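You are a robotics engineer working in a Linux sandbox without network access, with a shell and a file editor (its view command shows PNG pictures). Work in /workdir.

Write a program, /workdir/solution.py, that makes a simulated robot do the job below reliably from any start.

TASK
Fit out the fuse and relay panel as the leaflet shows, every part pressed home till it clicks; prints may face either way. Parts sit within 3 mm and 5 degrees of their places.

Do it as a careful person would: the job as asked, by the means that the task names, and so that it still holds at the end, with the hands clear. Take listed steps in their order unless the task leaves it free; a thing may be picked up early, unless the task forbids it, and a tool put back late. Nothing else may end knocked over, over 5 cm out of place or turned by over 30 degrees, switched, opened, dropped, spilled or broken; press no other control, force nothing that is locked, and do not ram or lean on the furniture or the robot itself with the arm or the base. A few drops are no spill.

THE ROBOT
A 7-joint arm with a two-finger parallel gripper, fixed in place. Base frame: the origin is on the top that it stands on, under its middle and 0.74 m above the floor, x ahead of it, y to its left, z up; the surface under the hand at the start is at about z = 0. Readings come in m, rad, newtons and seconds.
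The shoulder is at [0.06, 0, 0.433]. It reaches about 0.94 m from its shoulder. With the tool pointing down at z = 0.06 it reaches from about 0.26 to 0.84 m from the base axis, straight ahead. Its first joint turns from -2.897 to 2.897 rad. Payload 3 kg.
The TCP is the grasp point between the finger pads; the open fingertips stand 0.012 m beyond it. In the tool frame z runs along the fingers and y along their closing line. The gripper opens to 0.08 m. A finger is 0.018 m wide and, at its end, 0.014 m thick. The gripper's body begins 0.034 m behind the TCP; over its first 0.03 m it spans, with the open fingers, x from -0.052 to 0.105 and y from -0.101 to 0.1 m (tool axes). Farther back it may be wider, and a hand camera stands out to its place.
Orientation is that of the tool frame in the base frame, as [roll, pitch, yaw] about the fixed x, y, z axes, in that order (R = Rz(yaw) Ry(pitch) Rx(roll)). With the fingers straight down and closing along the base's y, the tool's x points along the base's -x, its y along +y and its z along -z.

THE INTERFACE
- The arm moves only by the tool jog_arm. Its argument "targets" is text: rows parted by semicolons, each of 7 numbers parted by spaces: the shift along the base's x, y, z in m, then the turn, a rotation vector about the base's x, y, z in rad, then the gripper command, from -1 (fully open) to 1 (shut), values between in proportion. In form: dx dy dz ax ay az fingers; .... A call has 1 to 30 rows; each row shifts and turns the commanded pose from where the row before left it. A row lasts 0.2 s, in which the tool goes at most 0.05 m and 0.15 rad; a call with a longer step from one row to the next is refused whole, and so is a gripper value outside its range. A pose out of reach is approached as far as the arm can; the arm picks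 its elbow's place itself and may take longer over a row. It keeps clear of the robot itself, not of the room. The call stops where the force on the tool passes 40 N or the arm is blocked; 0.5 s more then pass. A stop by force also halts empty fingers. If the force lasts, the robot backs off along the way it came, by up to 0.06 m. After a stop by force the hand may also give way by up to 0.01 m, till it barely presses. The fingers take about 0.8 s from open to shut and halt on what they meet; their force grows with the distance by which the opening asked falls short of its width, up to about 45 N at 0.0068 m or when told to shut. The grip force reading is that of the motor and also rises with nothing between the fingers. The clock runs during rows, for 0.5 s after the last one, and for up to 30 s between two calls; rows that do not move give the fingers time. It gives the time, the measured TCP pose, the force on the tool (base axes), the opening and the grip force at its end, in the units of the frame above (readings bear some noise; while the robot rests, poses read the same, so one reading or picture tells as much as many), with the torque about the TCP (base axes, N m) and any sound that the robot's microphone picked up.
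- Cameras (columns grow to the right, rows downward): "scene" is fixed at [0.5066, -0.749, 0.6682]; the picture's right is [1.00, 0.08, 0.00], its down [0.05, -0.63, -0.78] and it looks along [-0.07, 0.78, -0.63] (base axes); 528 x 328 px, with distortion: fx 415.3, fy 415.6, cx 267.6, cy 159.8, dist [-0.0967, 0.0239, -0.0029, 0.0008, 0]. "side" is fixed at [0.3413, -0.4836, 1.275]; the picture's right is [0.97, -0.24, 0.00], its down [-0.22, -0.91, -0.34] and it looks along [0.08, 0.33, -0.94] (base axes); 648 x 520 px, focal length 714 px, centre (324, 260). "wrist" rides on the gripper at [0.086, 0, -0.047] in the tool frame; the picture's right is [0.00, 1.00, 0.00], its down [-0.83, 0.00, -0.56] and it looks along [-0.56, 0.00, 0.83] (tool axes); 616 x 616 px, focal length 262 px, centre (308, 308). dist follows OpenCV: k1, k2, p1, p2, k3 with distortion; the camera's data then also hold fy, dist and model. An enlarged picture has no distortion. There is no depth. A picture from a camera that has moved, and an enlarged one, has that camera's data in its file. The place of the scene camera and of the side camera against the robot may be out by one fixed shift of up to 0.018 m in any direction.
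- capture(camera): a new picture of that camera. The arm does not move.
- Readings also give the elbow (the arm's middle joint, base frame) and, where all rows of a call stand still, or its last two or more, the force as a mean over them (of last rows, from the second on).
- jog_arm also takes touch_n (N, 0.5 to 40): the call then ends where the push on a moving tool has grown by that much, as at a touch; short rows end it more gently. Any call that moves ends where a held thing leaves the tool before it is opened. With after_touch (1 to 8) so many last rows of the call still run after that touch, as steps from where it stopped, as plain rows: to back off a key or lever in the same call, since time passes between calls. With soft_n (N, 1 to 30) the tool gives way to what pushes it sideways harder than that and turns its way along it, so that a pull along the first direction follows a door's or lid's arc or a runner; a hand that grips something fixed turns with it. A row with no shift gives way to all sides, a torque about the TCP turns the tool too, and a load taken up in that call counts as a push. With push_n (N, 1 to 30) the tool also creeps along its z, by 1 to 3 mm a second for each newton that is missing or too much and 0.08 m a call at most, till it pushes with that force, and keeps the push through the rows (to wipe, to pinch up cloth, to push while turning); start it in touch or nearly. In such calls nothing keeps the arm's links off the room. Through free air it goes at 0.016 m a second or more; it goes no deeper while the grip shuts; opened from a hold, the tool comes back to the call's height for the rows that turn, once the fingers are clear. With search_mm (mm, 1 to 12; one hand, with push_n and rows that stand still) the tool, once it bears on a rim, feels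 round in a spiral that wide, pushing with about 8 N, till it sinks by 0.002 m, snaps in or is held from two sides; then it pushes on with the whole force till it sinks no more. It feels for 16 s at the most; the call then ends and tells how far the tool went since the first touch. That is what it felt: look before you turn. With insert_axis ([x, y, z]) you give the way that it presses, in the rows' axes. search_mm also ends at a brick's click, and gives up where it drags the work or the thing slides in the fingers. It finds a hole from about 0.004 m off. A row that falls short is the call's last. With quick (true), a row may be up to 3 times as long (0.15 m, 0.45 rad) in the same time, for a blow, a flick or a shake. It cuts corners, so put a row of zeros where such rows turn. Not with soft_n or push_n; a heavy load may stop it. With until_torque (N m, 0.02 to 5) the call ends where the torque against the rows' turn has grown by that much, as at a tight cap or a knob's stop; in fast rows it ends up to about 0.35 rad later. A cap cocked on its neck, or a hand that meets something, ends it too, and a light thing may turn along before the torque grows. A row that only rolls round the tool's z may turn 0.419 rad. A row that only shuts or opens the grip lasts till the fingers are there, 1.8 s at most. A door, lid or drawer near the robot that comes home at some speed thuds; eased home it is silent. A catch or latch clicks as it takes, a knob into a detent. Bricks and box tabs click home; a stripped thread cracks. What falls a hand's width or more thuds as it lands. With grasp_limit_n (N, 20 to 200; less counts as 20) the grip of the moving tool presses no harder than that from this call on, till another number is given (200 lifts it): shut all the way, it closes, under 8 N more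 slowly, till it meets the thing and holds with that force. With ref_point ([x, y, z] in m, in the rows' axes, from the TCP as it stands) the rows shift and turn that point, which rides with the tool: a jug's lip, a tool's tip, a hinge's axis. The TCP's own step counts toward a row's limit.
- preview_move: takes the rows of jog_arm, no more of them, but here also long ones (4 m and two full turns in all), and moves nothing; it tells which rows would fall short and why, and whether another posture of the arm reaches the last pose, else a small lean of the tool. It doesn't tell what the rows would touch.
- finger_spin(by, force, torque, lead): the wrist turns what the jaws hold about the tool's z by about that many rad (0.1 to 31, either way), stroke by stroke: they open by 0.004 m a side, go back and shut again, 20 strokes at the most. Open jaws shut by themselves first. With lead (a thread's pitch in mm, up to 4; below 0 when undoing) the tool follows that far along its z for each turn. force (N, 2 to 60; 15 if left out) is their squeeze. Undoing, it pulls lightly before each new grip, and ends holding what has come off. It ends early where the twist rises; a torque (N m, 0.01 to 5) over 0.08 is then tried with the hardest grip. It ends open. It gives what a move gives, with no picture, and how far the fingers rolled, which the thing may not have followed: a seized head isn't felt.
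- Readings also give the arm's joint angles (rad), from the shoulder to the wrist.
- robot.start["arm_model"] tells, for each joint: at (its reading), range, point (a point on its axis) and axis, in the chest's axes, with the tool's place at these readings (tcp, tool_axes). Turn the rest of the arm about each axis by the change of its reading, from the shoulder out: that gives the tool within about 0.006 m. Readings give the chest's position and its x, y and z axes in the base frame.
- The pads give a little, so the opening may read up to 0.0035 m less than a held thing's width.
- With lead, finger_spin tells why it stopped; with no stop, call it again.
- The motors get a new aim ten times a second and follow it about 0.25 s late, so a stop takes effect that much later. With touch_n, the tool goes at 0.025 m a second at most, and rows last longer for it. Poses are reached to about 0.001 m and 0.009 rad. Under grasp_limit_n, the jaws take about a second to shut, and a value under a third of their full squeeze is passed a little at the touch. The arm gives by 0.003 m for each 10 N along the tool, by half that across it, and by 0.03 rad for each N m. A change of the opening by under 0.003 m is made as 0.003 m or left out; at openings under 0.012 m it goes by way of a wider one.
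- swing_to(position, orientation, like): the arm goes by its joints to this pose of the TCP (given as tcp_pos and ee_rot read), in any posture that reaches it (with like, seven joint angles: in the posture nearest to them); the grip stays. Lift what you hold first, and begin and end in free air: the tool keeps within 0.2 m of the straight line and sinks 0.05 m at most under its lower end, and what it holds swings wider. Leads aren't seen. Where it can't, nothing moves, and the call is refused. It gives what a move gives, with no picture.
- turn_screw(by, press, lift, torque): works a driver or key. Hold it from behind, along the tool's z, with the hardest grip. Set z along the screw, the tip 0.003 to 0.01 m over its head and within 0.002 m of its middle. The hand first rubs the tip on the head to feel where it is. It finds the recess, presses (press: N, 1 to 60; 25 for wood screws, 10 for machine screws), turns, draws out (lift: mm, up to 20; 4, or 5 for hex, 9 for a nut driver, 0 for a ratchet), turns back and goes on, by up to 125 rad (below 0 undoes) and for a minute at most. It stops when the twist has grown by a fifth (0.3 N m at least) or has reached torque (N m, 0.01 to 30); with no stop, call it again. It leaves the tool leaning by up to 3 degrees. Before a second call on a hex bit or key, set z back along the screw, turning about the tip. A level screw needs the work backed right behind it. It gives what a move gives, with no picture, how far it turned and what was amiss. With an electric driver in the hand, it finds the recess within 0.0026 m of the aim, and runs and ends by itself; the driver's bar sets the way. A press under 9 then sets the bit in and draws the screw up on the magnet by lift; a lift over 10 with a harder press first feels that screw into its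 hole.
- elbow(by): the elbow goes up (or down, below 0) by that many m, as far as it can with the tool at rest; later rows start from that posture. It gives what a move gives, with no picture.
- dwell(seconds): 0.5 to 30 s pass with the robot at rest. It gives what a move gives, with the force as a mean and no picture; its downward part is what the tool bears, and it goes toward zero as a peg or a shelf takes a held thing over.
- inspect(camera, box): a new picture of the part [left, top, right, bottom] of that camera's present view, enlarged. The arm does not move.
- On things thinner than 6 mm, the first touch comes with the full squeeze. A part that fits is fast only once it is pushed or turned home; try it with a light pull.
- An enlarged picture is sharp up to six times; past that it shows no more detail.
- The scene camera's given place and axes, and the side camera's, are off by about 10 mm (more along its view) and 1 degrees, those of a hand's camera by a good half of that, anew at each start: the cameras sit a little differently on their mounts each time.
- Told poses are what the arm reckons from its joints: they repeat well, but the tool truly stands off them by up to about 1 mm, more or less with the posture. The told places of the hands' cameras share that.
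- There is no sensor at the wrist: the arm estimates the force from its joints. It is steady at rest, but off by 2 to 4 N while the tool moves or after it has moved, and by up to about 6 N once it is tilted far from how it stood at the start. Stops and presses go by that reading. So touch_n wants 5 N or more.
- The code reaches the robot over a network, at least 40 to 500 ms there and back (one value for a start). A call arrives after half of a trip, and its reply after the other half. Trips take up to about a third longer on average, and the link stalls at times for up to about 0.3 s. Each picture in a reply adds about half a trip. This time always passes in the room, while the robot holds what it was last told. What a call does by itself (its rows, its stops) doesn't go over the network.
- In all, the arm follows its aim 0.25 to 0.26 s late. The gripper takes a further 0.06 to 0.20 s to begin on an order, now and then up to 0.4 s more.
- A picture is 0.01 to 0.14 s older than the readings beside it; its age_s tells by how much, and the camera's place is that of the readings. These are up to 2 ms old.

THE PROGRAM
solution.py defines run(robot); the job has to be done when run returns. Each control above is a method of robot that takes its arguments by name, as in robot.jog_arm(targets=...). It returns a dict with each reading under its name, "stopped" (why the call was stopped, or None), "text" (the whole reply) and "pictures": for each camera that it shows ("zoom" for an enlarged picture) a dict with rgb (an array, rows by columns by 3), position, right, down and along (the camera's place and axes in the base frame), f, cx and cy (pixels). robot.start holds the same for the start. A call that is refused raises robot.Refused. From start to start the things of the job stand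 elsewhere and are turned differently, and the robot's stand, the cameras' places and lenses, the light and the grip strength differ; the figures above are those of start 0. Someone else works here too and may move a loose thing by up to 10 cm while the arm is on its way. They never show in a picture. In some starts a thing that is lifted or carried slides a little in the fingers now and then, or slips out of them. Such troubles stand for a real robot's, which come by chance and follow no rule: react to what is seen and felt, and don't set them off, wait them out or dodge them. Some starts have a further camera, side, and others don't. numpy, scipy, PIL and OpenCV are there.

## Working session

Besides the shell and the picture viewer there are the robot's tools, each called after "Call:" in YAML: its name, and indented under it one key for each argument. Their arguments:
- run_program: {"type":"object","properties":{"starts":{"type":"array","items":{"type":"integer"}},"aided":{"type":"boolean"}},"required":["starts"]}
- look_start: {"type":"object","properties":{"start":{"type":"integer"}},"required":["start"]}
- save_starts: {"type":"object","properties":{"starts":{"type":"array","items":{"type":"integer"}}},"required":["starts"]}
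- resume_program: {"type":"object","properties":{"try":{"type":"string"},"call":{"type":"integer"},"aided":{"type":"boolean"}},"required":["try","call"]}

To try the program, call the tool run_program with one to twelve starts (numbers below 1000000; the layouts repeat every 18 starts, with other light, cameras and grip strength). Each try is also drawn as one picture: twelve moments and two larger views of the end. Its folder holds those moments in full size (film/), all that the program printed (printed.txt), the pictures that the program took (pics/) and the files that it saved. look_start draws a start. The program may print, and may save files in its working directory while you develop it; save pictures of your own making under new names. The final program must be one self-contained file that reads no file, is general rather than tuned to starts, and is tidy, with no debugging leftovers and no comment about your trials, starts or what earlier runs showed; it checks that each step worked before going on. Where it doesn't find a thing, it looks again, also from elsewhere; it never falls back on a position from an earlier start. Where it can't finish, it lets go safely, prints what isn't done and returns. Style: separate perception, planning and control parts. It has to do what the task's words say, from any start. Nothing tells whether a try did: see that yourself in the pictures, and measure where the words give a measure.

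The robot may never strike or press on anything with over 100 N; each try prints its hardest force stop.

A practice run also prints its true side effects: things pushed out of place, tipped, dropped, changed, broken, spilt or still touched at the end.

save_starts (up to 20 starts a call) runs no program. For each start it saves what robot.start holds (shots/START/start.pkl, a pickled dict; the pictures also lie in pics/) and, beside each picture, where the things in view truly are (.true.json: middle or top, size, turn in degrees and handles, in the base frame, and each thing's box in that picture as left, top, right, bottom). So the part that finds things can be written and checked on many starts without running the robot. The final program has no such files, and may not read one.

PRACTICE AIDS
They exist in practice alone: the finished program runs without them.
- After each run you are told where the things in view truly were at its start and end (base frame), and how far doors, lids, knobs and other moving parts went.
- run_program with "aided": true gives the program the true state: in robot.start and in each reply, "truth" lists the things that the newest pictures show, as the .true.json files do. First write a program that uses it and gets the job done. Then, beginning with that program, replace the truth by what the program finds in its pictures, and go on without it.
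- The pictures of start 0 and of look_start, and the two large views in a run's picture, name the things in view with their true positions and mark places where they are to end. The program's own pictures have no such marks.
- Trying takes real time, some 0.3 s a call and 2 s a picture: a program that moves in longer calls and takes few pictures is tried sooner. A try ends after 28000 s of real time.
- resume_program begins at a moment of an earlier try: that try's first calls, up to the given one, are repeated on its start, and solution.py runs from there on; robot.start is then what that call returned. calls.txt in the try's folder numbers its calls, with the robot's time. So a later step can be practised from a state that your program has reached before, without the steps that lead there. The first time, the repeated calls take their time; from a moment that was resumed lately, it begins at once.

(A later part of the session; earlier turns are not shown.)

```bash
cd /workdir/dev; cat src/75_looking.py src/80_handling.py src/90_job.py
```

```text
# ======================================================================================
# Control: getting about and looking
# ======================================================================================

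UNEXPLORED = Boxes.spanning((200, 1300, -1300, 1300, 0, 285), (0, 200, 280, 1300, 0, 285), (0, 200, -1300, -220, 0, 285))
NEAR, FAR = (0.26, 0, -0.26), (0.5, 0.25, 0, -0.25, -0.5)


class Scout:
    """Takes the hand round the bench and keeps the knowledge of it up to date."""

    def __init__(self, driver, arm):
        self.driver, self.arm = driver, arm
        self.bench = Bench(spot_panel([View(picture) for picture in driver.reply['pictures'].values()]))
        self.load = Boxes()
        self.blanks = {kind: [] for kind in KIT}

    def hand(self):
        return PALM + fingers(self.driver.opening) + self.load

    def travel(self, goal, joints, obstacles):
        """Swings to a posture; a leg that the arm will not swing is followed with the tool."""
        driver = self.driver
        way = self.arm.route(driver.joints, joints, self.hand(), obstacles)
        if way is None:
            raise Trouble('there is no clear way')
        for step, tool in zip(way, [*self.arm.tools(way)[:-1], goal]):
            if not driver.swing(tool, step):
                between = self.arm.tools(np.linspace(driver.joints, step, 8)[1:-1])
                if not driver.follow(*[(one, 0.025) for one in (*between, tool)]):
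                    raise Trouble('the arm did not get through')

    def visit(self, place, toward, distance, obstacles, roll=None, blockers=Boxes()):
        """Brings the camera to look at a place; tells whether it got there."""
        goals, costs = lookouts(place, unit(toward), distance, self.driver.mount.true(), self.bench.screens() + blockers, roll)
        for _ in range(3):
            choice = best_posture(self.arm, goals, costs, self.hand(), obstacles, self.driver.joints)
            if choice is None:
                break
            try:
                self.travel(*choice, obstacles)
                return True
            except Trouble:
                costs = costs + 3 * (norm(goals[:, :3] - choice[0][:3], axis=(1, 2)) < 1)
        return False

    def mask(self, views, boxes=Boxes(), margin=0.003):
        for view in views:
            view.hide((fingers(view.opening) + PALM[:2]).grown(margin).at(view.tool) + boxes)

    def survey(self):
        """Finds the panel, the leaflet, the boards and the parts."""
        driver, bench = self.driver, self.bench
        driver.glide(pose(Z * max(0.36 - driver.tool[2, 3], 0)) @ driver.aim)
        self.orient_panel()
        wide, tiles = self.sweep(NEAR, -0.16, Z, bench.room() + STAND + UNEXPLORED)
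        self.place_leaflet(wide, 0.02)
        self.calibrate()
        self.place_leaflet(wide, 0.003)
        self.choose(self.take_stock(tiles, NEAR, (0,)))

    def orient_panel(self):
        """Tells the panel's front from its back by its labels, looking again until they show."""
        driver, bench = self.driver, self.bench
        for roll in (None, 0, np.pi / 2, -np.pi / 2):
            if self.visit(bench.place(0, 0), Z, 0.43, STAND + UNEXPLORED, roll):
                yaws = np.concatenate([np.arange(-8, 9, 2), np.arange(172, 189, 2)]) * DEG
                panel, score = align_labels(driver.zoom(bench.place(0, 0), 0.17), bench.panel, 0.05, yaws)
                if score > 0.42:
                    bench.panel = panel
                    return
                bench.panel = spot_panel([driver.look()])
        raise Trouble('the panel was not found')

    def sweep(self, columns, front, toward, obstacles):
        """Wide pictures from over the bench, along its back and its front, and enlarged ones that tile it."""
        wide, tiles = [], []
        for x, y in [(x, 0.06) for x in columns] + [(x, front) for x in columns[::-1]]:
            if self.visit(self.bench.place(x, y), toward, 0.42, obstacles):
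                wide.append(self.driver.look())
                for dx, dy in itertools.product((-0.1, 0.1), repeat=2):
                    tiles.append(self.driver.zoom(self.bench.place(x + dx, y + dy), 0.125))
        if len(wide) < 3:
            raise Trouble('the bench could not be looked over')
        return wide, tiles

    def place_leaflet(self, wide, margin):
        bench = self.bench
        self.mask(wide, STAND.grown(margin), margin)
        bench.table = table_tone(wide, bench.panel)
        bench.leaflet = find_leaflet(wide, bench.panel, bench.table)

    def calibrate(self):
        """Looks at the panel's labels from all sides to learn how the camera sits on the hand."""
        bench = self.bench
        middle_of_deck = bench.place(0, -0.015, DECK)
        low_things = Boxes.spanning((-550, 550, -350, 350, 0, 50)).at(bench.panel)
        obstacles = bench.room() + STAND + bench.screens().grown(0.02)[len(STAND):] + low_things
        inward = heading(self.arm.shoulder - middle_of_deck)
        views = []
        for twist in (0, 0.7, -0.7):
            for x, y, distance, roll in ((0, 0, 0.19, 0), (0.6, -0.2, 0.2, 1.6), (0, -0.65, 0.3, 1.0),
                                         (0, -0.1, 0.33, -0.5), (-0.6, -0.2, 0.2, -1.6), (0, -0.6, 0.18, -2.5)):
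                if self.visit(middle_of_deck, bench.panel[:3, :3] @ [x, y, 1], distance, obstacles, inward + roll + twist):
                    views.append(self.driver.zoom(middle_of_deck, 0.11))
            panel, misfit = calibrate(views, bench.panel, self.driver.mount)
            if misfit < 0.2 * MM:
                bench.panel = panel
                return
        raise Trouble('the camera could not be calibrated')

    def take_stock(self, tiles, columns, levels):
        """Finds the boards, and the poses that each loose part may have.

        Faint ones are also sought at these levels on the panel.
        """
        bench = self.bench
        screens = bench.screens().grown(0.003) + bench.cleared().loose().grown(MM)
        self.mask(tiles, screens + PANEL.at(bench.panel).grown(-2 * MM))
        bench.boards = find_boards(tiles, bench.panel, bench.table)

        def search(kind, zone, halves):
            return candidates(kind, bench.table, tiles, bench.panel @ pose(zone), halves, bench.fixtures())

        options = {kind: search(kind, -Y * 0.055, (max(columns) + 0.19, 0.375)) for kind in KIT if kind not in bench.fitted}
        found = self.choose(options)
        self.mask(tiles, screens)
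        for kind, level in itertools.product(options, levels):
            if kind not in found or found[kind][0] < (0.1 if level else 0.3):
                options[kind] += search(kind, Z * level, (0.125, 0.075))
                options[kind].sort(key=lambda fit: -fit[0])
        return options

    def choose(self, options):
        """Takes the loose parts to lie at the likeliest of their poses, other than where they were sought in vain."""
        found = assign({kind: [(score, frame) for score, frame in fits
                               if all(norm(middle(kind.shape, frame) - blank) > 0.012 for blank in self.blanks[kind])]
                        for kind, fits in options.items()})
        self.bench.parts = {**self.bench.cleared().parts, **{kind: frame for kind, (_, frame) in found.items()}}
        return found

    def find(self, kind):
        """Makes sure where a part lies, and looks the bench over again if it is not where it was."""
        bench = self.bench
        if self.examine(kind):
            return
        self.driver.grip(0.08)
        front, outward = Z - 0.35 * bench.panel[:3, 1], Z + 0.35 * unit(bench.place(0, 0) * [1, 1, 0])
        for attempt, (columns, toward) in enumerate(((NEAR, Z), (FAR, Z), (NEAR, front), (NEAR, outward), (FAR, front))):
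            if attempt == 3:
                self.blanks[kind].clear()
            options = self.take_stock(self.sweep(columns, -0.22, toward, bench.obstacles())[1], columns, (0, DECK))
            for _ in range(3):
                self.choose(options)
                if self.examine(kind):
                    return
        raise Trouble(f'the {kind.name} was not found')

    def doubt(self, kind):
        """Takes what has passed for a part to be something else, so that it is sought anew."""
        if kind in self.bench.parts:
            self.blanks[kind].append(middle(kind.shape, self.bench.parts.pop(kind)))

    def examine(self, kind):
        """Looks at a part closely from three sides; tells whether it is there."""
        bench, guess = self.bench, self.bench.parts.get(kind)
        if guess is None:
            return False
        place, views = middle(kind.shape, guess), []
        blockers = bench.fixtures() + bench.loose(kind)
        for x, y in ((0.45, -0.35), (-0.45, -0.35), (0, 0.05)):
            if self.visit(place, bench.panel[:3, :3] @ [x, y, 1], 0.22, bench.obstacles(), blockers=blockers):
                views.append(self.driver.zoom(place, 0.045 + 0.3 * kind.shape.size.max()))
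        self.mask(views)
        blockers = (blockers + bench.screens()).grown(-MM)
        floor = bench.panel[2, 3] + DECK * (place[2] > DECK and PANEL.at(bench.panel).distances(place).min() < 0.03)
        fit = pinpoint(kind, bench.table, views, guess, bench.panel[2, 3], floor, blockers)
        if fit[0] < kind.faintest:
            self.blanks[kind].append(place)
            return False
        bench.parts[kind] = settled(kind, bench.table, views, fit, floor + np.array([0, 0.008]), blockers)
        return True

    def sight(self, kind):
        """The small level move that takes a part from where it is thought to lie to where the camera sees it."""
        bench, shape, frame = self.bench, kind.shape, self.bench.parts[kind]
        view = self.driver.zoom(middle(shape, frame), 0.012 + 0.6 * shape.size.max())
        self.mask([view], margin=MM)
        blockers = (bench.fixtures() + bench.loose(kind)).grown(-MM)
        score, seen = refit(kind, bench.table, [view], frame, blockers, (3 * MM, 1.5 * MM, 1.2 * MM))
        shift, spin = difference(seen @ pose(shape.middle), frame @ pose(shape.middle))
        if score < 0.5 * kind.faintest or norm(shift) > 3 * MM:
            raise Trouble(f'the {kind.name} is not where it was')
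        place = middle(shape, frame)
        return pose(place + shift * [1, 1, 0]) @ turn(Z * spin[2]) @ pose(-place)

    def has_slid(self, kind, local):
        """Whether the part in the hand is seen to sit otherwise than it was taken."""
        size = kind.shape.size.max()
        view = self.driver.zoom(middle(kind.shape, self.driver.tool @ inv(local)), 0.015 + 0.6 * size)
        self.mask([view], margin=0.3 * MM)
        shift, spin = slide_in_hand(kind, self.bench.table, view, local)
        return abs(shift[2]) > 1.2 * MM + 0.04 * size or norm(spin) > 16 * DEG

    def sight_panel(self):
        """The small move that takes the panel from where it is thought to stand to where the camera sees it."""
        bench = self.bench
        view = self.driver.zoom(bench.place(0, -0.015, DECK), 0.11)
        panel = sight_panel(view, bench.panel, bench.fixtures() + bench.cleared().loose() + self.hand().at(view.tool))
        return np.eye(4) if panel is None else panel @ inv(bench.panel)
# ======================================================================================
# Control: handling the parts
# ======================================================================================

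def holds_part(shape, local, opening):
    """Whether an opening of the fingers goes with a part held in this way, by its pins or by its body."""
    closing = np.abs(local[:3, 1])
    return shape.size @ closing - 3.5 * MM < opening < np.ptp(shape.corners @ closing) + 1.5 * MM


class Fitter:
    """Takes the parts, lays them ready where need be, starts them in their places and presses them home."""

    def __init__(self, robot):
        self.driver, self.arm = Driver(robot), Arm(robot.start)
        self.scout = Scout(self.driver, self.arm)
        self.bench = self.scout.bench
        self.carried = None

    def planner(self):
        return Planner(self.arm, self.bench, self.driver.joints)

    def install(self, kind):
        """Fits one part, beginning anew from a look at it whenever a step fails."""
        self.bench.shunned, failures = [], 0
        for _ in range(20):
            self.scout.find(kind)
            try:
                hold = self.planner().fit(kind) if len(self.bench.shunned) < 3 else None
                if hold is None:
                    self.make_ready(kind)
                    continue
                self.take(kind, hold)
                clicks = self.driver.clicks
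                self.start(kind, hold, fussy=failures < 2)
                self.press(kind, clicks)
                return
            except Trouble:
                self.put_back()
                failures += 1
                if failures == 10:
                    raise
                if failures % 5 == 0:
                    self.bench.shunned = []
                    self.scout.doubt(kind)
        raise Trouble(f'the {kind.name} could not be laid ready')

    def make_ready(self, kind):
        """Takes a part to where it can be fitted from, or else clears away one that is in the way."""
        if self.shift(kind, (0, 15)):
            return
        for other in self.planner().hindrances(kind):
            self.scout.find(other)
            if self.shift(other, (0, 15, 30)):
                return
        if not self.shift(kind, (30, 45)):
            raise Trouble(f'there is no room to take the {kind.name}')

    def shift(self, kind, skews):
        """Carries or slides a part to a better spot; tells whether there was a way to."""
        planner = self.planner()
        if len(self.bench.shunned) < 2:
            hold = planner.move(kind, skews) or planner.drag(kind)
        else:
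            hold = planner.drag(kind) or planner.move(kind, skews)
        if hold is None:
            return False
        if hold.slide is None:
            self.take(kind, hold)
            self.set_down(kind, hold, hold.leave)
        else:
            self.slide(kind, hold)
        self.bench.parts[kind], self.bench.shunned = hold.rest, []
        return True

    def come_over(self, kind, hold):
        """Brings the hand over a part, and corrects the hold by a last look at it."""
        driver, scout, bench, way = self.driver, self.scout, self.bench, hold.take
        bench.shunned.append(way.tool)
        driver.grip(hold.opening)
        scout.travel(way.hover, way.joints, bench.obstacles())
        try:
            if not driver.glide(pose(way.back * 0.045) @ way.tool, 0.012):
                raise Trouble(f'the hand was stopped over the {kind.name}')
            correction = scout.sight(kind)
        except Trouble:
            driver.withdraw(way)
            raise
        bench.parts[kind] = correction @ bench.parts[kind]
        return correction

    def slide(self, kind, hold):
        """Presses the shut fingertips on a part and draws it along, until they are there or sink off it."""
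        driver, way = self.driver, hold.take
        place = middle(kind.shape, self.bench.parts[kind])
        tool = pose(apply(self.come_over(kind, hold), place[None])[0] - place) @ way.tool
        if not driver.touch(raised(tool, 4 * MM), raised(tool, -4 * MM)):
            driver.withdraw(way)
            raise Trouble(f'the fingers did not meet the {kind.name}')
        pressed = raised(driver.aim, -2.5 * MM)
        for leg in np.array_split(hold.slide, len(hold.slide) // 2):
            if not driver.follow(*[(pose(shift) @ pressed, 5.1 * MM) for shift in leg]) or (
                    driver.tool[2, 3] < pressed[2, 3] + 0.5 * MM):
                hold.rest = pose(leg[0] - hold.slide[-1] - 0.6 * (leg[-1] - leg[0])) @ hold.rest
                hover = pose(way.back * HOVER) @ driver.aim
                return driver.withdraw(Approach(driver.aim, hover, driver.joints, 0))
        driver.withdraw(hold.leave)

    def take(self, kind, hold):
        """Grips a part and lifts it."""
        driver, way = self.driver, hold.take
        way.tool = self.come_over(kind, hold) @ way.tool
        try:
            way.tool = self.reach_down(kind, way)
            driver.grip(0, limit=20 if kind.shape is COVER or abs(hold.local[2, 1]) > 0.5 else 200)
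            if not holds_part(kind.shape, hold.local, driver.opening):
                raise Trouble(f'the fingers did not close on the {kind.name}')
        except Trouble:
            self.let_go(hold.opening, way)
            raise
        shift, spin = difference(inv(way.tool) @ driver.tool, np.eye(4))
        hold.local = nudged(hold.local, [shift[0], 0, shift[2], 0, spin[1], 0])
        hold.held, self.carried = driver.opening, (kind, hold)
        self.scout.load = kind.shape.solid.at(inv(hold.local))
        driver.withdraw(way)
        self.check_grip()

    def reach_down(self, kind, way):
        """Brings the fingers round a part; tips that go close to its floor feel for it.

        Gives the pose meant for the tool, with the height of the floor as it was felt.
        """
        driver, tool = self.driver, way.tool
        gap = fingers(0).at(tool).corners()[..., 2].min() - underside(kind.shape, self.bench.parts[kind])
        beyond = (gap + 4 * MM) / way.back[2] if gap < 2 * MM else 0
        if driver.touch(pose(way.back * 5 * MM) @ tool, pose(-way.back * beyond) @ tool):
            rounding = 0.35 * MM * abs(np.sin(2 * lean_of(tool)))
            early = driver.tool[2, 3] - tool[2, 3] + gap + rounding
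            if not beyond or early > 2.5 * MM:
                raise Trouble(f'the fingers met something beside the {kind.name}')
            return raised(tool, early)
        if beyond:
            driver.glide(tool)
        return tool

    def check_grip(self):
        kind, hold = self.carried
        if abs(self.driver.opening - hold.held) > 2.5 * MM:
            raise Trouble(f'the {kind.name} slipped')

    def put_back(self):
        """Lays what the hand still holds where it was taken, or else right below."""
        driver = self.driver
        for attempt in range(4):
            if self.carried is None:
                return
            kind, hold = self.carried
            driver.glide(driver.aim)
            hold.held = driver.opening
            if hold.held < 2 * MM:
                self.carried, self.scout.load = None, Boxes()
            elif attempt < 3:
                with contextlib.suppress(Trouble):
                    self.set_down(kind, hold, hold.take)
            else:
                below = Approach(raised(driver.aim, -driver.aim[2, 3]), driver.aim, driver.joints, 0)
                driver.glide(below.tool, 5 * MM, touch_n=6)
                self.let_go(hold.opening, below)

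    def set_down(self, kind, hold, way):
        """Lowers the part in the hand along a way until it rests, and lets it go."""
        self.scout.travel(way.hover, way.joints, self.bench.obstacles(kind))
        self.check_grip()
        if self.driver.glide(pose(way.back * 0.035) @ way.tool, 0.015):
            self.driver.touch(pose(way.back * 4 * MM) @ way.tool, raised(way.tool, -3 * MM))
        self.let_go(hold.opening, way)

    def let_go(self, opening, way):
        self.driver.grip(opening)
        self.carried, self.scout.load = None, Boxes()
        self.driver.withdraw(way)

    def start(self, kind, hold, fussy):
        """Starts the part in the hand in its place, and lets it go; if fussy, not one that seems to have slid."""
        driver, scout, way = self.driver, self.scout, hold.leave
        scout.travel(way.hover, way.joints, self.bench.obstacles(kind))
        self.check_grip()
        goal = scout.sight_panel() @ hold.goal
        try:
            if not driver.glide(raised(goal @ hold.local, 0.04), 0.015):
                raise Trouble('the hand was stopped over the panel')
            self.check_grip()
            if fussy and scout.has_slid(kind, hold.local):
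                raise Trouble(f'the {kind.name} slid in the fingers')
            self.enter(kind, goal @ hold.local)
        except Trouble:
            driver.withdraw(way)
            raise
        self.bench.parts[kind] = goal
        self.let_go(hold.width + LET_GO, way)

    def enter(self, kind, tool):
        """Pushes the part in the hand down into its socket, feeling round for it where it bears on the rim."""
        driver, depth = self.driver, kind.entry - kind.proud

        def left():
            return driver.tool[2, 3] - tool[2, 3]

        driver.feel(raised(tool, depth + 2.5 * MM), raised(tool, -3.5 * MM), 16)
        for attempt in range(4):
            self.check_grip()
            if left() < (min(2.2 * MM, depth - 1.8 * MM) if attempt else 1.3 * MM):
                return
            if attempt == 3 or left() > depth + 4 * MM:
                break
            driver.search(2.5 + 0.5 * attempt)
            driver.feel(driver.aim, raised(driver.aim, -3.5 * MM - left()), 16)
        raise Trouble(f'the {kind.name} would not go in')

    def press(self, kind, clicks):
        """Presses a part that has been started until it is home; clicks tells how many were heard before that.

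        The arm gives like a spring, so the depth that it is sent to sets the force.
        """
        driver, bench = self.driver, self.bench
        way = self.planner().press(kind)
        if way is None:
            raise Trouble(f'there is no room to press the {kind.name}')
        driver.grip(0)
        self.scout.travel(way.hover, way.joints, bench.obstacles())
        driver.glide(raised(way.tool, 0.03), 0.02)
        near, home = raised(way.tool, kind.entry + 2 * MM), False
        for depth in (6, 8, 10, 10, 10):
            stopped = driver.feel(near, raised(way.tool, -MM * (5 if driver.clicks > clicks else depth)), 36)
            near, left = driver.aim, driver.tool[2, 3] - way.tool[2, 3]
            seated = left < 2 * MM if driver.clicks > clicks else depth == 10 and left < 0.8 * MM
            home = seated and not stopped and left > -3 * MM
            if home or left < -3 * MM:
                break
        driver.withdraw(way)
        if not home:
            raise Trouble(f'the {kind.name} did not go home')
        bench.parts[kind] = bench.home(kind)
        bench.fitted.append(kind)

    def stand_clear(self):
        self.put_back()
        self.driver.glide(raised(self.driver.aim, max(0.25 - self.driver.tool[2, 3], 0)))
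# ======================================================================================
# The job
# ======================================================================================

def fit_out(fitter):
    """Works through the leaflet; the cover stays off while a fuse is missing."""
    fitter.scout.survey()
    for kind in KIT:
        if kind.shape is COVER and any(other.shape is FUSE and other not in fitter.bench.fitted for other in KIT):
            continue
        try:
            fitter.install(kind)
        except (Trouble, ValueError) as trouble:
            print(f'The {kind.name} is left out: {trouble}.')
            fitter.stand_clear()


def run(robot):
    fitter = Fitter(robot)
    try:
        fit_out(fitter)
    except (Trouble, ValueError, robot.Refused) as trouble:
        print(f'The work had to stop: {trouble}.')
    fitter.stand_clear()
    missing = [kind.name for kind in KIT if kind not in fitter.bench.fitted]
    print('Not fitted: ' + ', '.join(missing) + '.' if missing else 'Every part is pressed home.')
```

```bash
cd /workdir/dev; cat tail.py brief.py calls.sh ed.py sv.py build.py; cat t_plan.py t_look.py; ls . ../runs
```

```text
import pickle, time, os, resource
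LOG = open('log.txt', 'w'); T0 = time.time()
np.set_printoptions(suppress=True, linewidth=200, precision=4)
cv2.setNumThreads(1)
def log(*a): print('[%4.0f %4.0f]' % (time.time() - T0, time.process_time()), *a, file=LOG, flush=True)
def pack(v):
    return dict(rgb=cv2.imencode('.png', v.rgb)[1], told=v.told, focal=v.focal, centre=v.centre, tool=v.tool, opening=v.opening)
import traceback
NAMES = dict(zip([k.name for k in KIT], ['twenty amp fuse','ten amp fuse','five amp fuse','fifteen amp fuse','seven and a half amp fuse','thirty amp fuse','fuse cover','starter relay','lamp relay','flasher unit','ignition unit','diode block','test port bung']))
TRUTH = {}
CALLS = open('calls2.txt', 'w')
class Spy:
    def __init__(s, robot): s.robot = robot; s.n = 0; s.start = robot.start; s.Refused = robot.Refused
    def __getattr__(s, name):
        f = getattr(s.robot, name)
        def call(**k):
            s.n += 1
            try: r = f(**k)
            except s.Refused as e:
                log('#%d REFUSED' % s.n, name, e); raise
            for t in r.get('truth') or []: TRUTH[t['name']] = t
            if 'tcp_pos' in r:
                kk = {a: (b.split(';')[0] + ' x%d' % (b.count(';') + 1) if a == 'targets' else b) for a, b in k.items() if a not in ('like', 'position', 'orientation')}
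                extra = [l for l in r['text'].splitlines() if l.split(':')[0] not in ('t', 'tcp_pos', 'ee_rot', 'ft_force', 'ft_torque', 'grip_width', 'finger_force', 'joint angles', 'elbow', 'chest position', 'chest axes') and not l.startswith(('joints allow', 'stops so far'))]
                print(s.n, r['t'], name, kk, r['tcp_pos'], r['ee_rot'], 'F', r['ft_force'], 'w', r['grip_width'], r['finger_force'], extra, file=CALLS, flush=True)
                odd = [l for l in extra if 'changed by as much as was asked' not in l and not l.startswith(('mean', 'heard: snap'))]
                if odd and name in ('jog_arm', 'swing_to'): log('#%d' % s.n, name, [l[:110] for l in odd])
            return r
        return call
def mm(v): return (np.asarray(v) * 1000).round(1)
def vec(F): return np.concatenate([mm(F[:3, 3]), np.degrees(Rotation.from_matrix(F[:3, :3]).as_rotvec()).round(1)])
def centre(shape, F): return apply(F, ((shape.corners.min(0) + shape.corners.max(0)) / 2)[None])[0]
def versus(kind, F):
    t = TRUTH.get(NAMES[kind.name])
    return '' if t is None else 'err %s tilt %.0f/%s' % (mm(centre(kind.shape, F) - t['centre']), np.degrees(np.arccos(np.clip(F[2, 2], -1, 1))), t.get('tilt'))
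def wrap(cls, name, after=None, before=None):
    f = getattr(cls, name)
    def g(s, *a, **k):
        if before: before(s, *a, **k)
        try: r = f(s, *a, **k)
        except Trouble as e:
            if not hasattr(e, 'seen'): log('#%d  %s TROUBLE' % (SPY.n, name), e)
            e.seen = 1; raise
        except Exception:
            log('#%d  %s CRASH' % (SPY.n, name), traceback.format_exc()[-700:]); raise
        if after: after(s, r, *a, **k)
        return r
    setattr(cls, name, g)
_zoom = Driver.zoom
RECENT = []
def zoom(s, *a):
    s.last = _zoom(s, *a); RECENT.append(pack(s.last)); del RECENT[:-24]; return s.last
Driver.zoom = zoom
def keep(tag, s, kind, F, count=1):
    pickle.dump(dict(tag=tag, kind=kind and kind.name, F=F, view=RECENT[-1], views=RECENT[-count:], error=s.driver.mount.error, table=s.bench.table, truth=kind and TRUTH.get(NAMES[kind.name])), open('shot_%03d_%s.pkl' % (SPY.n, tag), 'wb'))
LAST = {}
def spy_fn(name):
    f = globals()[name]
    def g(*a, **k):
        LAST[name + '_args'] = a; LAST[name] = f(*a, **k); return LAST[name]
    globals()[name] = g
for _n in ('pinpoint', 'slide_in_hand', 'refit'): spy_fn(_n)
wrap(Scout, 'travel'); wrap(Scout, 'find'); wrap(Scout, 'survey', lambda s, r: log('#%d surveyed' % SPY.n, vec(s.driver.mount.error)))
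def stock(s, r, *a):
    s.choose(r); log('#%d stock' % SPY.n, len(s.bench.boards), 'missing', [k.name for k in KIT if k not in s.bench.parts], 'off', [k.name for k, F in s.bench.parts.items() if NAMES[k.name] in TRUTH and norm(centre(k.shape, F) - TRUTH[NAMES[k.name]]['centre']) > 0.012])
    keep('stock', s, None, None, len(a[0])); state(s)
wrap(Scout, 'take_stock', stock)
def examined(s, r, k):
    if k not in s.bench.parts: return
    log('#%d examine' % SPY.n, k.name, r, '%.2f' % LAST['pinpoint'][0], mm(middle(k.shape, inv(s.bench.panel) @ s.bench.parts[k])), s.bench.parts[k][2, :3].round(2), versus(k, s.bench.parts[k]))
    keep('examine', s, k, (LAST['pinpoint_args'][3], s.bench.parts[k]), len(LAST['pinpoint_args'][2]))
wrap(Scout, 'examine', examined)
wrap(Scout, 'sight', lambda s, r, k: log('#%d  sight %.2f' % (SPY.n, LAST['refit'][0]), mm(middle(k.shape, r @ s.bench.parts[k]) - middle(k.shape, s.bench.parts[k])), vec(r)[5]))
wrap(Scout, 'sight_panel', lambda s, r: log('#%d  panel' % SPY.n, vec(inv(s.bench.panel @ pose(Z * DECK)) @ r @ s.bench.panel @ pose(Z * DECK))))
wrap(Scout, 'has_slid', lambda s, r, k, l: (log('#%d  held' % SPY.n, r, mm(LAST['slide_in_hand'][0]), (LAST['slide_in_hand'][1] / DEG).round(1), versus(k, s.driver.last.tool @ inv(l))), keep('held', s, k, s.driver.last.tool @ inv(l))))
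wrap(Fitter, 'reach_down', lambda s, r, k, way: log('#%d  down' % SPY.n, mm(r[2, 3] - way.tool[2, 3]), vec(inv(r) @ s.driver.tool)))
wrap(Fitter, 'come_over')
wrap(Fitter, 'take', lambda s, r, k, h: log('#%d  took %.1f of %.1f' % (SPY.n, h.held * 1000, h.width * 1000)), lambda s, k, h: log('#%d take' % SPY.n, k.name, 'move' if h.rest is not None else 'FIT', 'cost %.1f lean %.0f->%.0f' % (h.cost, lean_of(h.tool) / DEG, lean_of(h.leave.tool) / DEG), 'closing', h.local[:3, 1].round(), mm(h.local[:3, 3])))
wrap(Fitter, 'slide', lambda s, r, k, h: log('#%d  slid to' % SPY.n, mm(middle(k.shape, inv(s.bench.panel) @ h.rest))), lambda s, k, h: log('#%d slide' % SPY.n, k.name, 'lean %.0f' % (lean_of(h.tool) / DEG), mm(h.slide[-1])))
wrap(Fitter, 'start'); wrap(Fitter, 'set_down', lambda s, r, k, h, w: log('#%d  set down' % SPY.n, '' if h.rest is None or w is h.take else mm(middle(k.shape, inv(s.bench.panel) @ h.rest)))); wrap(Fitter, 'make_ready')
FEELS = []
wrap(Driver, 'feel', lambda s, r, near, goal, force: FEELS.append((r, s.tool, s.force[2], s.clicks)))
wrap(Driver, 'search', lambda s, r, w: FEELS.append(('S', s.tool, s.force[2], s.clicks)))
_enter = Fitter.enter
def enter(s, kind, tool):
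    del FEELS[:]; c = s.driver.clicks
    try: _enter(s, kind, tool)
    finally: log('#%d  enter' % SPY.n, *['%s%s F%.0f%s' % ({True: '!', False: '', 'S': 'S'}[r], mm((t[:3, 3] - tool[:3, 3]) @ np.transpose([unit(np.cross(tool[:3, 1], Z)), tool[:3, 1], Z])), f, 'c' * (k - c)) for r, t, f, k in FEELS])
Fitter.enter = enter
_press = Fitter.press
def press(s, kind, c):
    del FEELS[:]
    try: _press(s, kind, c); log('#%d DONE' % SPY.n, kind.name)
    except Trouble as e: log('#%d  press TROUBLE' % SPY.n, e); raise
    finally: log('#%d  press' % SPY.n, *['%s%.1f F%.0f%s' % ('!' * r, 1000 * (t[2, 3] - 0.012 - (s.bench.home(kind)[2, 3] + kind.shape.corners[:, 2].max())), f, 'c' * (k - c)) for r, t, f, k in FEELS])
Fitter.press = press
def state(s):
    b = s.bench
    pickle.dump(dict(n=SPY.n, panel=b.panel, table=b.table, leaflet=b.leaflet, boards=b.boards, parts={k.name: f for k, f in b.parts.items()}, fitted=[k.name for k in b.fitted], error=s.driver.mount.error, told=s.driver.mount.told(), joints=s.driver.joints, start={k: v for k, v in SPY.start.items() if k != 'pictures'}), open('state_%03d.pkl' % SPY.n, 'wb'))
wrap(Fitter, 'planner', None, state)
_run = run
def run(robot):
    global SPY
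    SPY = Spy(robot)
    try: _run(SPY)
    except Exception: log(traceback.format_exc()[-900:])
    log('end', SPY.n, resource.getrusage(0).ru_maxrss)
import sys,re,glob
def brief(run,only=None):
    out=[]
    for l in open(f'/workdir/runs/{run}/log.txt'):
        l=l.rstrip(); l=re.sub(r"(, )?'stops so far[^']*'(, )?",'',l)
        if l.endswith('[]') and 'missing' not in l: continue
        l=re.sub(r'^\[ *\d+ +\d+\] ','',l); l=re.sub(r' +',' ',l).replace('[ ','[').replace('-0. ','0 ').replace('. ',' ').replace('.]',']')
        if only and not re.search(only,l): continue
        out.append(l[:170])
    return out
if __name__=='__main__':
    only=sys.argv[2] if len(sys.argv)>2 else None
    lo,hi=(int(sys.argv[3]),int(sys.argv[4])) if len(sys.argv)>4 else (0,10**9)
    for d in sorted(glob.glob('/workdir/runs/'+sys.argv[1])):
        print('==',d.split('/')[-1])
        for l in brief(d.split('/')[-1],only):
            m=re.match(r'#(\d+)',l)
            if m and not lo<=int(m.group(1))<=hi: continue
            print(l)
#!/bin/bash
awk -v a=$2 -v b=$3 '$1>=a && $1<=b' /workdir/runs/$1/calls2.txt | sed "s/stopped in row \([0-9]*\): the force on the tool changed by as much as was asked; the commanded pose now lies on the row.s line, as far along as the tool got/STOP \1/; s/-\?0\.000000/0/g; s/'targets': //; s/jog_arm //; s/'mean force: [^']*'//" | sed "s/'stops so far[^']*'//; s/stopped in row \([0-9]*\): the force on the tool passed[^']*/FORCE \1/" | cut -c1-${4:-230}
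def sub(path, *pairs):
    p='/workdir/dev/'+path; s=open(p).read()
    for a,b in pairs:
        assert s.count(a)==1,(path,a,s.count(a))
        s=s.replace(a,b)
    open(p,'w').write(s)
import sys; sys.path.insert(0,'/workdir/dev')
from data import *
FITS=pickle.load(open('/workdir/dev/fits.pkl','rb'))
def unpack(p,m):
    v=View.__new__(View); v.rgb=cv2.imdecode(p['rgb'],1); v.told=p['told']; v.focal=p['focal']; v.centre=p['centre']; v.lens=None; v.mount=m; v.blurred={}; v.hidden=np.zeros(v.rgb.shape[:2],bool); v.tool=p['tool']; v.opening=p['opening']; return v
def survey(i):
    d=pickle.load(open(glob.glob(f'/workdir/runs/01[56]_start{i}/survey.pkl')[0],'rb')); m=Mount(); m.samples=[d['told']]; m.error=d['error']; d['mount']=m
    for k in ('wide','tiles','cal'): d[k]=[unpack(p,m) for p in d[k]]
    return d
def truths():
    if not os.path.exists('/workdir/dev/th.pkl'):
        out={}
        for i in range(18):
            d=pickle.load(open(path_of(i),'rb')); out[i]=truth_of(i,d)
        pickle.dump(out,open('/workdir/dev/th.pkl','wb'))
    return pickle.load(open('/workdir/dev/th.pkl','rb'))
TH=truths()
def mask(views,boxes,margin=0.003):
    for view in views: view.hide((fingers(view.opening) + PALM[:2]).grown(margin).at(view.tool) + boxes)
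def pad(t): return np.array([4.85,*t]) if len(t)==2 else t
def bench_of(i):
    l=pickle.load(open('/workdir/dev/large.pkl','rb'))[i]; b=Bench(l['panel']); b.table=pad(l['table']); b.leaflet=l['leaflet']; b.boards=l['boards']; return b
def shot(p):
    d=pickle.load(open(p,'rb')); d['table']=pad(d['table']); m=Mount(); m.error=d['error']; d['v']=unpack(d['view'],m); d['k']=d['kind'] and [k for k in KIT if k.name==d['kind']][0]; return d
def mm(v): return (np.asarray(v) * 1000).round(1)
def vec(F): return np.concatenate([mm(F[:3, 3]), np.degrees(Rotation.from_matrix(F[:3, :3]).as_rotvec()).round(1)])
import json
def run_views(run,calls,mount):
    ins=[int(l.split()[0]) for l in open(f'/workdir/runs/{run}/calls.txt') if l.split()[-1]=='inspect']
    pics=sorted(glob.glob(f'/workdir/runs/{run}/pics/*_zoom.png'),key=lambda p:int(os.path.basename(p).split('_')[0]))
    out=[]
    for c in calls:
        p=pics[ins.index(c)]; j=json.load(open(p[:-3]+'json')); j['rgb']=cv2.imread(p)[...,::-1].copy(); v=View(j,mount); v.tool=v.told@inv(mount.told()); v.opening=0.03; out.append(v)
    return out
def run_state(run,n):
    p=[q for q in sorted(glob.glob(f'/workdir/runs/{run}/state_*.pkl'),key=lambda q:int(q.split('_')[-1][:-4])) if int(q.split('_')[-1][:-4])<=n][-1]; d=pickle.load(open(p,'rb')); K={k.name:k for k in KIT}
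    b=Bench(d['panel']); b.table=pad(d['table']); b.leaflet=d['leaflet']; b.boards=d['boards']; b.parts={K[k]:f for k,f in d['parts'].items()}; b.fitted=[K[k] for k in d['fitted']]
    m=Mount(); m.samples=[d['told']]; m.error=d['error']; return b,m,Arm(d['start']),d['joints']
def inspects(run,n,count=3):
    return [c for c in (int(l.split()[0]) for l in open(f'/workdir/runs/{run}/calls.txt') if l.split()[-1]=='inspect') if c<=n][-count:]
KK={k.name.split()[0]:k for k in KIT}
import sys,glob,os
def text(tail=None,skip=()):
    parts=[open(f).read().rstrip('\n') for f in sorted(glob.glob('/workdir/dev/src/*.py')) if not any(s in f for s in skip)]
    if tail: parts.append(open(tail).read().rstrip('\n'))
    return '\n\n\n'.join(parts)+'\n'
if __name__=='__main__':
    open('/workdir/dev/sol.py','w').write(text())
    if len(sys.argv)>1: open('/workdir/solution.py','w').write(text(None if sys.argv[1]=='final' else sys.argv[1]))
from sv import *
import multiprocessing as mp
cv2.setNumThreads(1)
def true_bench(i):
    b=bench_of(i)
    for k in KIT:
        r=FITS[i,k.name]; G=squared(k.shape,pose(-r['med']*MM+Z*b.panel[2,3])@r['G']); t=r['true']
        flat=laid(k.shape,G,0); low=apply(G,k.shape.corners)[:,2].min()-b.panel[2,3]
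        if norm(difference(flat,G)[1])<5*DEG: G=laid(k.shape,G,b.panel[2,3]+(0.008 if low>0.005 else 0))
        b.parts[k]=G
    return b
def one(i):
    start=pickle.load(open(glob.glob(f'/workdir/runs/01[56]_start{i}/survey.pkl')[0],'rb'))['start']; arm=Arm(start); q=np.array(start['joint angles'])
    b=true_bench(i); P=Planner(arm,b,q); s='%2d'%i; t0=time.time(); notes=[]
    for k in KIT:
        h=P.fit(k)
        if h: s+=' F%3.1f/%2.0f'%(h.cost+h.take.cost+h.leave.cost,lean_of(h.tool)/DEG)
        else:
            h=P.move(k,(0,15))
            if h:
                b.parts[k]=h.rest; h2=P.fit(k); s+=' M%3.1f%s'%(h.cost,'   ' if h2 else '!!!')
                if h.cost>4.5: notes.append((k.name,'closing',h.local[:3,1].round(),'lean %.0f'%(lean_of(h.tool)/DEG),round(h.cost,1)))
            else: s+=' -------'; notes.append((k.name,'NONE',(middle(k.shape,b.parts[k])*1000).round(),b.parts[k][2,:3].round(2)))
        b.parts[k]=b.home(k); b.fitted.append(k)
    return s+' %.0fs'%(time.time()-t0)+''.join('\n      '+' '.join(map(str,n)) for n in notes[:3])
if __name__=='__main__':
    with mp.Pool(2) as p:
        for r in p.imap(one,list(map(int,sys.argv[1:])) or range(18)): print(r,flush=True)
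from sv import *
run,n=sys.argv[1],sys.argv[2]
d=shot(glob.glob(f'/workdir/runs/{run}/shot_{n}_*.pkl')[0]); m=d['v'].mount
vs=[unpack(p,m) for p in d['views']]
print(d['truth'])
if d['tag']=='stock': sheet([v.rgb for v in vs],6,250,labels=list(range(len(vs))))
else:
    F=d['F'][1] if isinstance(d['F'],tuple) else d['F']
    sheet([v.rgb for v in vs]+[overlay(v,d['k'].shape,F,size=400) for v in vs],len(vs),400)
b,_,_,_=run_state(run,int(n)); print(vec(b.panel))
.:
assigned.pkl
avg.pkl
ba.py
ba0.pkl
ba18.pkl
ba36.pkl
brief.py
build.py
cal.pkl
calls.sh
collect.py
collect2.py
data.py
e1.py
ed.py
exp_drag.py
exp_hard.py
exp_map.py
exp_spike.py
exp_swing.py
exp_tip.py
explib.py
fits.pkl
fits2.pkl
fits3.pkl
hard.py
hooks.py
kin0.py
large.pkl
mont.py
ortho.py
sol.py
src
sv.py
t_all.py
t_assign.py
t_avg.py
t_boards.py
t_bright.py
t_cand.py
t_cov.py
t_dims.py
t_drag.py
t_fit.py
t_large.py
t_leaf.py
t_look.py
t_mast.py
t_mast2.py
t_ortho.py
t_pad.py
t_plan.py
t_self.py
t_settle.py
t_shake.py
t_stand.py
t_stock.py
t_survey.py
t_tmp.py
t_why.py
tail.py
th.pkl

../runs:
002_start1
003_start0
004_start0
005_start0
006_start0
006_start18
006_start36
007_start0
008_start0
009_start0
010_start0
011_start0
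012_start0
013_start1
013_start10
013_start11
013_start12
013_start2
013_start3
013_start4
013_start5
013_start6
013_start7
013_start8
013_start9
014_start13
014_start14
014_start15
014_start16
014_start17
015_start0
015_start1
015_start10
015_start11
015_start2
015_start3
015_start4
015_start5
015_start6
015_start7
015_start8
015_start9
016_start12
016_start13
016_start14
016_start15
016_start16
016_start17
017_start0
017_start18
018_start0
018_start12
019_start0
019_start12
019_start8
020_start0
021_start12
022_start12
023_start1
023_start17
023_start4
023_start5
023_start6
023_start7
024_start7
025_start17
026_start1
026_start2
026_start3
026_start4
026_start6
026_start7
027_start54
027_start59
027_start62
027_start63
027_start64
027_start65
028_start66
028_start67
028_start68
028_start69
028_start70
028_start71
```

```bash
cd /workdir/dev; python3 brief.py '028_start6[679]' 'TROUBLE|REFUSED|CRASH|stock|end|FORCE|passed|blocked'; python3 brief.py '028_start70' 'TROUBLE|REFUSED|CRASH|stock|end|passed|blocked'; cat data.py | head -60; cat t_mast.py t_mast2.py
```

```text
== 028_start66
#63 stock 2 missing [] off []
#130 jog_arm ['stopped in row 17: the force on the tool passed its limit at 40 N (the readings are from after the stop); the ']
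#186 jog_arm ['stopped in row 16: the force on the tool passed its limit at 40 N (the readings are from after the stop); the ']
#449 sight TROUBLE the starter relay is not where it was
#497 stock 2 missing [] off []
#602 jog_arm ['stopped in row 13: the force on the tool passed its limit at 40 N (the readings are from after the stop); the ']
end 805 467544
== 028_start67
#61 stock 2 missing [] off []
#167 REFUSED swing_to it found no way there; nothing moved
#168 travel TROUBLE the arm did not get through
#225 sight TROUBLE the 15 A fuse is not where it was
#272 stock 2 missing [] off []
#288 REFUSED swing_to it found no way there; nothing moved
#290 REFUSED swing_to it found no way there; nothing moved
#292 REFUSED swing_to it found no way there; nothing moved
#293 jog_arm ['out of reach, approached as far as the arm can: row 11 (row 11: joint 5, 6 at its end (1 is at the shoulder); ']
#293 travel TROUBLE the arm did not get through
#333 REFUSED swing_to it found no way there; nothing moved
#335 REFUSED swing_to it found no way there; nothing moved
#337 REFUSED swing_to it found no way there; nothing moved
#338 jog_arm ['out of reach, approached as far as the arm can: row 11 (row 11: joint 5, 6 at its end (1 is at the shoulder); ']
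#338 travel TROUBLE the arm did not get through
#591 start TROUBLE the lamp relay slid in the fingers
#796 travel TROUBLE a swing was stopped
#844 stock 2 missing [] off []
#859 take TROUBLE the diode block slipped
#875 take TROUBLE the fingers did not close on the diode block
end 982 470968
== 028_start69
#62 stock 2 missing [] off []
#298 start TROUBLE the 7.5 A fuse slid in the fingers
#501 jog_arm ['stopped in row 1: the force on the tool passed its limit at 40 N (the readings are from after the stop); the c']
#503 take TROUBLE the fingers did not close on the lamp relay
#571 take TROUBLE the fingers did not close on the flasher unit
#616 stock 2 missing [] off []
end 787 470304
== 028_start70
#61 stock 2 missing [] off ['fuse cover']
#96 travel TROUBLE there is no clear way
#119 travel TROUBLE there is no clear way
#197 travel TROUBLE there is no clear way
#276 jog_arm ['stopped in row 16: the force on the tool passed its limit at 40 N (the readings are from after the stop); the ']
#302 REFUSED swing_to it found no way there; nothing moved
#304 REFUSED swing_to it found no way there; nothing moved
#306 REFUSED swing_to it found no way there; nothing moved
#307 jog_arm ['out of reach, approached as far as the arm can: row 11 (row 11: joint 5, 6 at its end (1 is at the shoulder); ']
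#307 travel TROUBLE the arm did not get through
#511 press TROUBLE the fuse cover did not go home
#542 press TROUBLE the fuse cover did not go home
#574 press TROUBLE the fuse cover did not go home
#623 jog_arm ['stopped in row 3: the force on the tool passed its limit at 43 N (the readings are from after the stop); the c']
#624 jog_arm ['stopped in row 14: the force on the tool passed its limit at 42 N (the readings are from after the stop); the ']
#625 jog_arm ['stopped in row 14: the force on the tool passed its limit at 41 N (the readings are from after the stop); the ']
#626 press TROUBLE the fuse cover did not go home
end 978 462552
import sys; sys.path.insert(0,'/workdir/dev')
from sol import *
import pickle,glob,time,os
np.set_printoptions(suppress=True,linewidth=200,precision=3)
def load(path):
    d=pickle.load(open(path,'rb')); m=Mount(); d['mount']=m; V={}
    for tag,p,tool,aim,q in d['views']:
        p['rgb']=cv2.imdecode(p['rgb'],1); v=View(p,m); m.note(tool,v.told); v.aim=aim; v.q=q; v.reading=tool; V[tag]=v
    for v in V.values(): v.tool=v.told@inv(m.told())
    d['V']=V; return d
def sheet(ims,cols,size,labels=None,path='/tmp/m.png'):
    out=[]
    for k,im in enumerate(ims):
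        im=np.clip(np.nan_to_num(im),0,255).astype(np.uint8)
        if im.ndim==2: im=np.dstack([im]*3)
        s=size/im.shape[1]; im=cv2.resize(im,None,fx=s,fy=s,interpolation=cv2.INTER_AREA if s<1 else cv2.INTER_CUBIC)
        if labels: cv2.putText(im,str(labels[k]),(2,12),0,0.45,(255,0,0),1)
        out.append(im)
    H=max(i.shape[0] for i in out); W=max(i.shape[1] for i in out); rows=(len(out)+cols-1)//cols
    S=np.zeros((rows*H,cols*W,3),np.uint8)
    for k,im in enumerate(out): S[k//cols*H:k//cols*H+im.shape[0],k%cols*W:k%cols*W+im.shape[1]]=im
    cv2.imwrite(path,S[...,::-1])
def path_of(i): return sorted(glob.glob(f'/workdir/runs/01[234]_start{i}/data.pkl'))[-1]
def truth_of(i,d):
    th={t['name']:t for t in d['start']['truth']}
    for n,t in d['truth'].items(): th.setdefault(n,t)
    return th
def get(i):
    d=load(path_of(i)); P,E=pickle.load(open('/workdir/dev/cal.pkl','rb'))[i]; d['mount'].error=E; d['panel']=P; d['th']=truth_of(i,d); return d
TRUE=['twenty amp fuse','ten amp fuse','five amp fuse','fifteen amp fuse','seven and a half amp fuse','thirty amp fuse','fuse cover','starter relay','lamp relay','flasher unit','ignition unit','diode block','test port bung']
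def table_of(d):
    g=Grid(d['panel'],0.35,0.15,0.004); V=d['V']
    return np.nanmedian(np.concatenate([V[k].sample(V[k].tone(),g.points).reshape(-1,3) for k in V if k.startswith('mid')]),0)[1:]
def overlay(v,shape,F,half=None,size=300,colour=(0,255,0)):
    c=apply(F,shape.middle[None])[0]; px=v.project(c); r=(half or norm(shape.size)/2+0.009)/v.pixel_size(c); s=size/(2*r)
    M=np.array([[s,0,size/2-s*px[0]],[0,s,size/2-s*px[1]]]); im=cv2.warpAffine(v.rgb,M,(size,size),flags=cv2.INTER_CUBIC)
    p,a,x,rim,pin=shape.edges(apply(inv(F),v.eye[None])[0]); q=v.project(apply(F,p))*s+M[:,2]
    for (u,w),r_,p_ in zip(q,rim,pin): cv2.circle(im,(int(u*16),int(w*16)),14,(255,0,255) if p_ else colour if r_ else (0,255,255),-1,cv2.LINE_AA,4)
    return im
def centre_of(shape,F):
    c=shape.solid.corners().reshape(-1,3); return apply(F,((c.min(0)+c.max(0))/2)[None])[0]
from sv import *
ims=[]
for i in (0,1,2,4,8,17):
    p=f'/workdir/shots/{i}/start.pkl'
    st=pickle.load(open(p,'rb'))
    for cam in ('scene','side'):
        if cam not in st['pictures']: continue
        v=View(st['pictures'][cam]); im=v.rgb.copy()
        for c in STAND.corners().reshape(-1,3):
            u,w=v.project(c); cv2.circle(im,(int(u),int(w)),2,(255,0,0),-1)
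        ims.append(im)
sheet(ims[:12],4,450)
from sv import *
ims=[]
M=Boxes.spanning((-185,-125,140,200,100,900))
for i in (0,1,2,8,17,3,5,9,12,13,14,15):
    st=pickle.load(open(f'/workdir/shots/{i}/start.pkl','rb')); v=View(st['pictures']['scene']); im=v.rgb.copy()
    pts=np.array([[-0.155,0.17,z] for z in np.arange(0.1,1.0,0.05)])
    px=v.project(pts)
    for u,w in px: cv2.circle(im,(int(u),int(w)),2,(255,0,0),-1)
    u=int(np.clip(px[0,0],100,428)); ims.append(im[:200,u-100:u+100])
sheet(ims,6,280)
```

```bash
cd /workdir/dev; python3 brief.py '028_start71' 'TROUBLE|REFUSED|body|DONE|take' | head -60; ls ../runs/028_start71 | head -30; nproc; free -g
```

```text
== 028_start71
#65 take 20 A fuse move cost 1.7 lean 0->0 closing [-1 0 -0] [0 10.5 5.4]
#86 take 20 A fuse FIT cost 3.0 lean 50->38 closing [1 0 0] [0 12.8 13 ]
#98 REFUSED swing_to it found no way there; nothing moved
#99 jog_arm ["out of reach, approached as far as the arm can: row 13 (row 13: the arm would meet the robot's body; short by "]
#99 travel TROUBLE the arm did not get through
#118 take 20 A fuse FIT cost 4.3 lean 52->36 closing [1 0 0] [0 12.7 13 ]
#129 REFUSED swing_to it found no way there; nothing moved
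#130 jog_arm ["out of reach, approached as far as the arm can: row 14 (row 14: the arm would meet the robot's body; short by "]
#130 travel TROUBLE the arm did not get through
#149 take 20 A fuse FIT cost 5.5 lean 47->41 closing [1 0 0] [0 13 13.1]
#160 REFUSED swing_to it found no way there; nothing moved
#161 jog_arm ["out of reach, approached as far as the arm can: row 12 (row 12: the arm would meet the robot's body; short by "]
#161 travel TROUBLE the arm did not get through
#180 take 20 A fuse move cost 1.8 lean 0->0 closing [-1 0 -0] [0 10.5 5.4]
#201 take 20 A fuse FIT cost 3.0 lean 50->38 closing [1 0 0] [0 12.8 13 ]
#212 REFUSED swing_to it found no way there; nothing moved
#213 jog_arm ["out of reach, approached as far as the arm can: row 13 (row 13: the arm would meet the robot's body; short by "]
#213 travel TROUBLE the arm did not get through
#232 take 20 A fuse FIT cost 4.3 lean 52->36 closing [1 0 0] [0 12.7 13 ]
#242 REFUSED swing_to it found no way there; nothing moved
#243 jog_arm ["out of reach, approached as far as the arm can: row 14 (row 14: the arm would meet the robot's body; short by "]
#243 travel TROUBLE the arm did not get through
#340 REFUSED swing_to it found no way there; nothing moved
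#341 jog_arm ["out of reach, approached as far as the arm can: row 9 (row 9: the arm would meet the robot's body; short by 0."]
#341 travel TROUBLE the arm did not get through
#342 REFUSED swing_to it found no way there; nothing moved
#343 jog_arm ["out of reach, approached as far as the arm can: row 1 (row 1: the arm would meet the robot's body; short by 0."]
#343 travel TROUBLE the arm did not get through
#351 REFUSED swing_to it found no way there; nothing moved
#352 jog_arm ["out of reach, approached as far as the arm can: row 7 (row 7: the arm would meet the robot's body; short by 0."]
#352 travel TROUBLE the arm did not get through
#353 REFUSED swing_to it found no way there; nothing moved
#354 jog_arm ["out of reach, approached as far as the arm can: row 1 (row 1: the arm would meet the robot's body; short by 0."]
#354 travel TROUBLE the arm did not get through
#355 REFUSED swing_to it found no way there; nothing moved
#356 jog_arm ["out of reach, approached as far as the arm can: row 1 (row 1: the arm would meet the robot's body; short by 0."]
#356 travel TROUBLE the arm did not get through
#388 make_ready TROUBLE there is no room to take the 20 A fuse
#479 REFUSED swing_to it found no way there; nothing moved
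#480 jog_arm ["out of reach, approached as far as the arm can: row 9 (row 9: the arm would meet the robot's body; short by 0."]
#480 travel TROUBLE the arm did not get through
#481 REFUSED swing_to it found no way there; nothing moved
#482 jog_arm ["out of reach, approached as far as the arm can: row 1 (row 1: the arm would meet the robot's body; short by 0."]
#482 travel TROUBLE the arm did not get through
#490 REFUSED swing_to it found no way there; nothing moved
#491 jog_arm ["out of reach, approached as far as the arm can: row 7 (row 7: the arm would meet the robot's body; short by 0."]
#491 travel TROUBLE the arm did not get through
#492 REFUSED swing_to it found no way there; nothing moved
#493 jog_arm ["out of reach, approached as far as the arm can: row 1 (row 1: the arm would meet the robot's body; short by 0."]
#493 travel TROUBLE the arm did not get through
#494 REFUSED swing_to it found no way there; nothing moved
#495 jog_arm ["out of reach, approached as far as the arm can: row 1 (row 1: the arm would meet the robot's body; short by 0."]
#495 travel TROUBLE the arm did not get through
#561 REFUSED swing_to it found no way there; nothing moved
#587 take 20 A fuse FIT cost 3.0 lean 50->38 closing [1 0 -0] [0 12.8 13 ]
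#599 REFUSED swing_to it found no way there; nothing moved
#600 jog_arm ["out of reach, approached as far as the arm can: row 13 (row 13: the arm would meet the robot's body; short by "]
#600 travel TROUBLE the arm did not get through
#619 take 20 A fuse FIT cost 4.3 lean 52->36 closing [1 0 0] [0 12.7 13 ]
calls.txt
calls2.txt
film
film.png
log.txt
pics
printed.txt
shot_057_stock.pkl
shot_065_examine.pkl
shot_086_examine.pkl
shot_1014_stock.pkl
shot_1022_examine.pkl
shot_1091_stock.pkl
shot_1099_examine.pkl
shot_1108_examine.pkl
shot_1117_examine.pkl
shot_1125_examine.pkl
shot_1164_stock.pkl
shot_1170_examine.pkl
shot_118_examine.pkl
shot_1238_stock.pkl
shot_1247_examine.pkl
shot_1256_examine.pkl
shot_1295_stock.pkl
shot_1303_examine.pkl
shot_1311_examine.pkl
shot_1350_stock.pkl
shot_1358_examine.pkl
shot_1385_examine.pkl
shot_1406_examine.pkl
2
               total        used        free      shared  buff/cache   available
Mem:               3           0           3           0           0           3
Swap:              0           0           0
```

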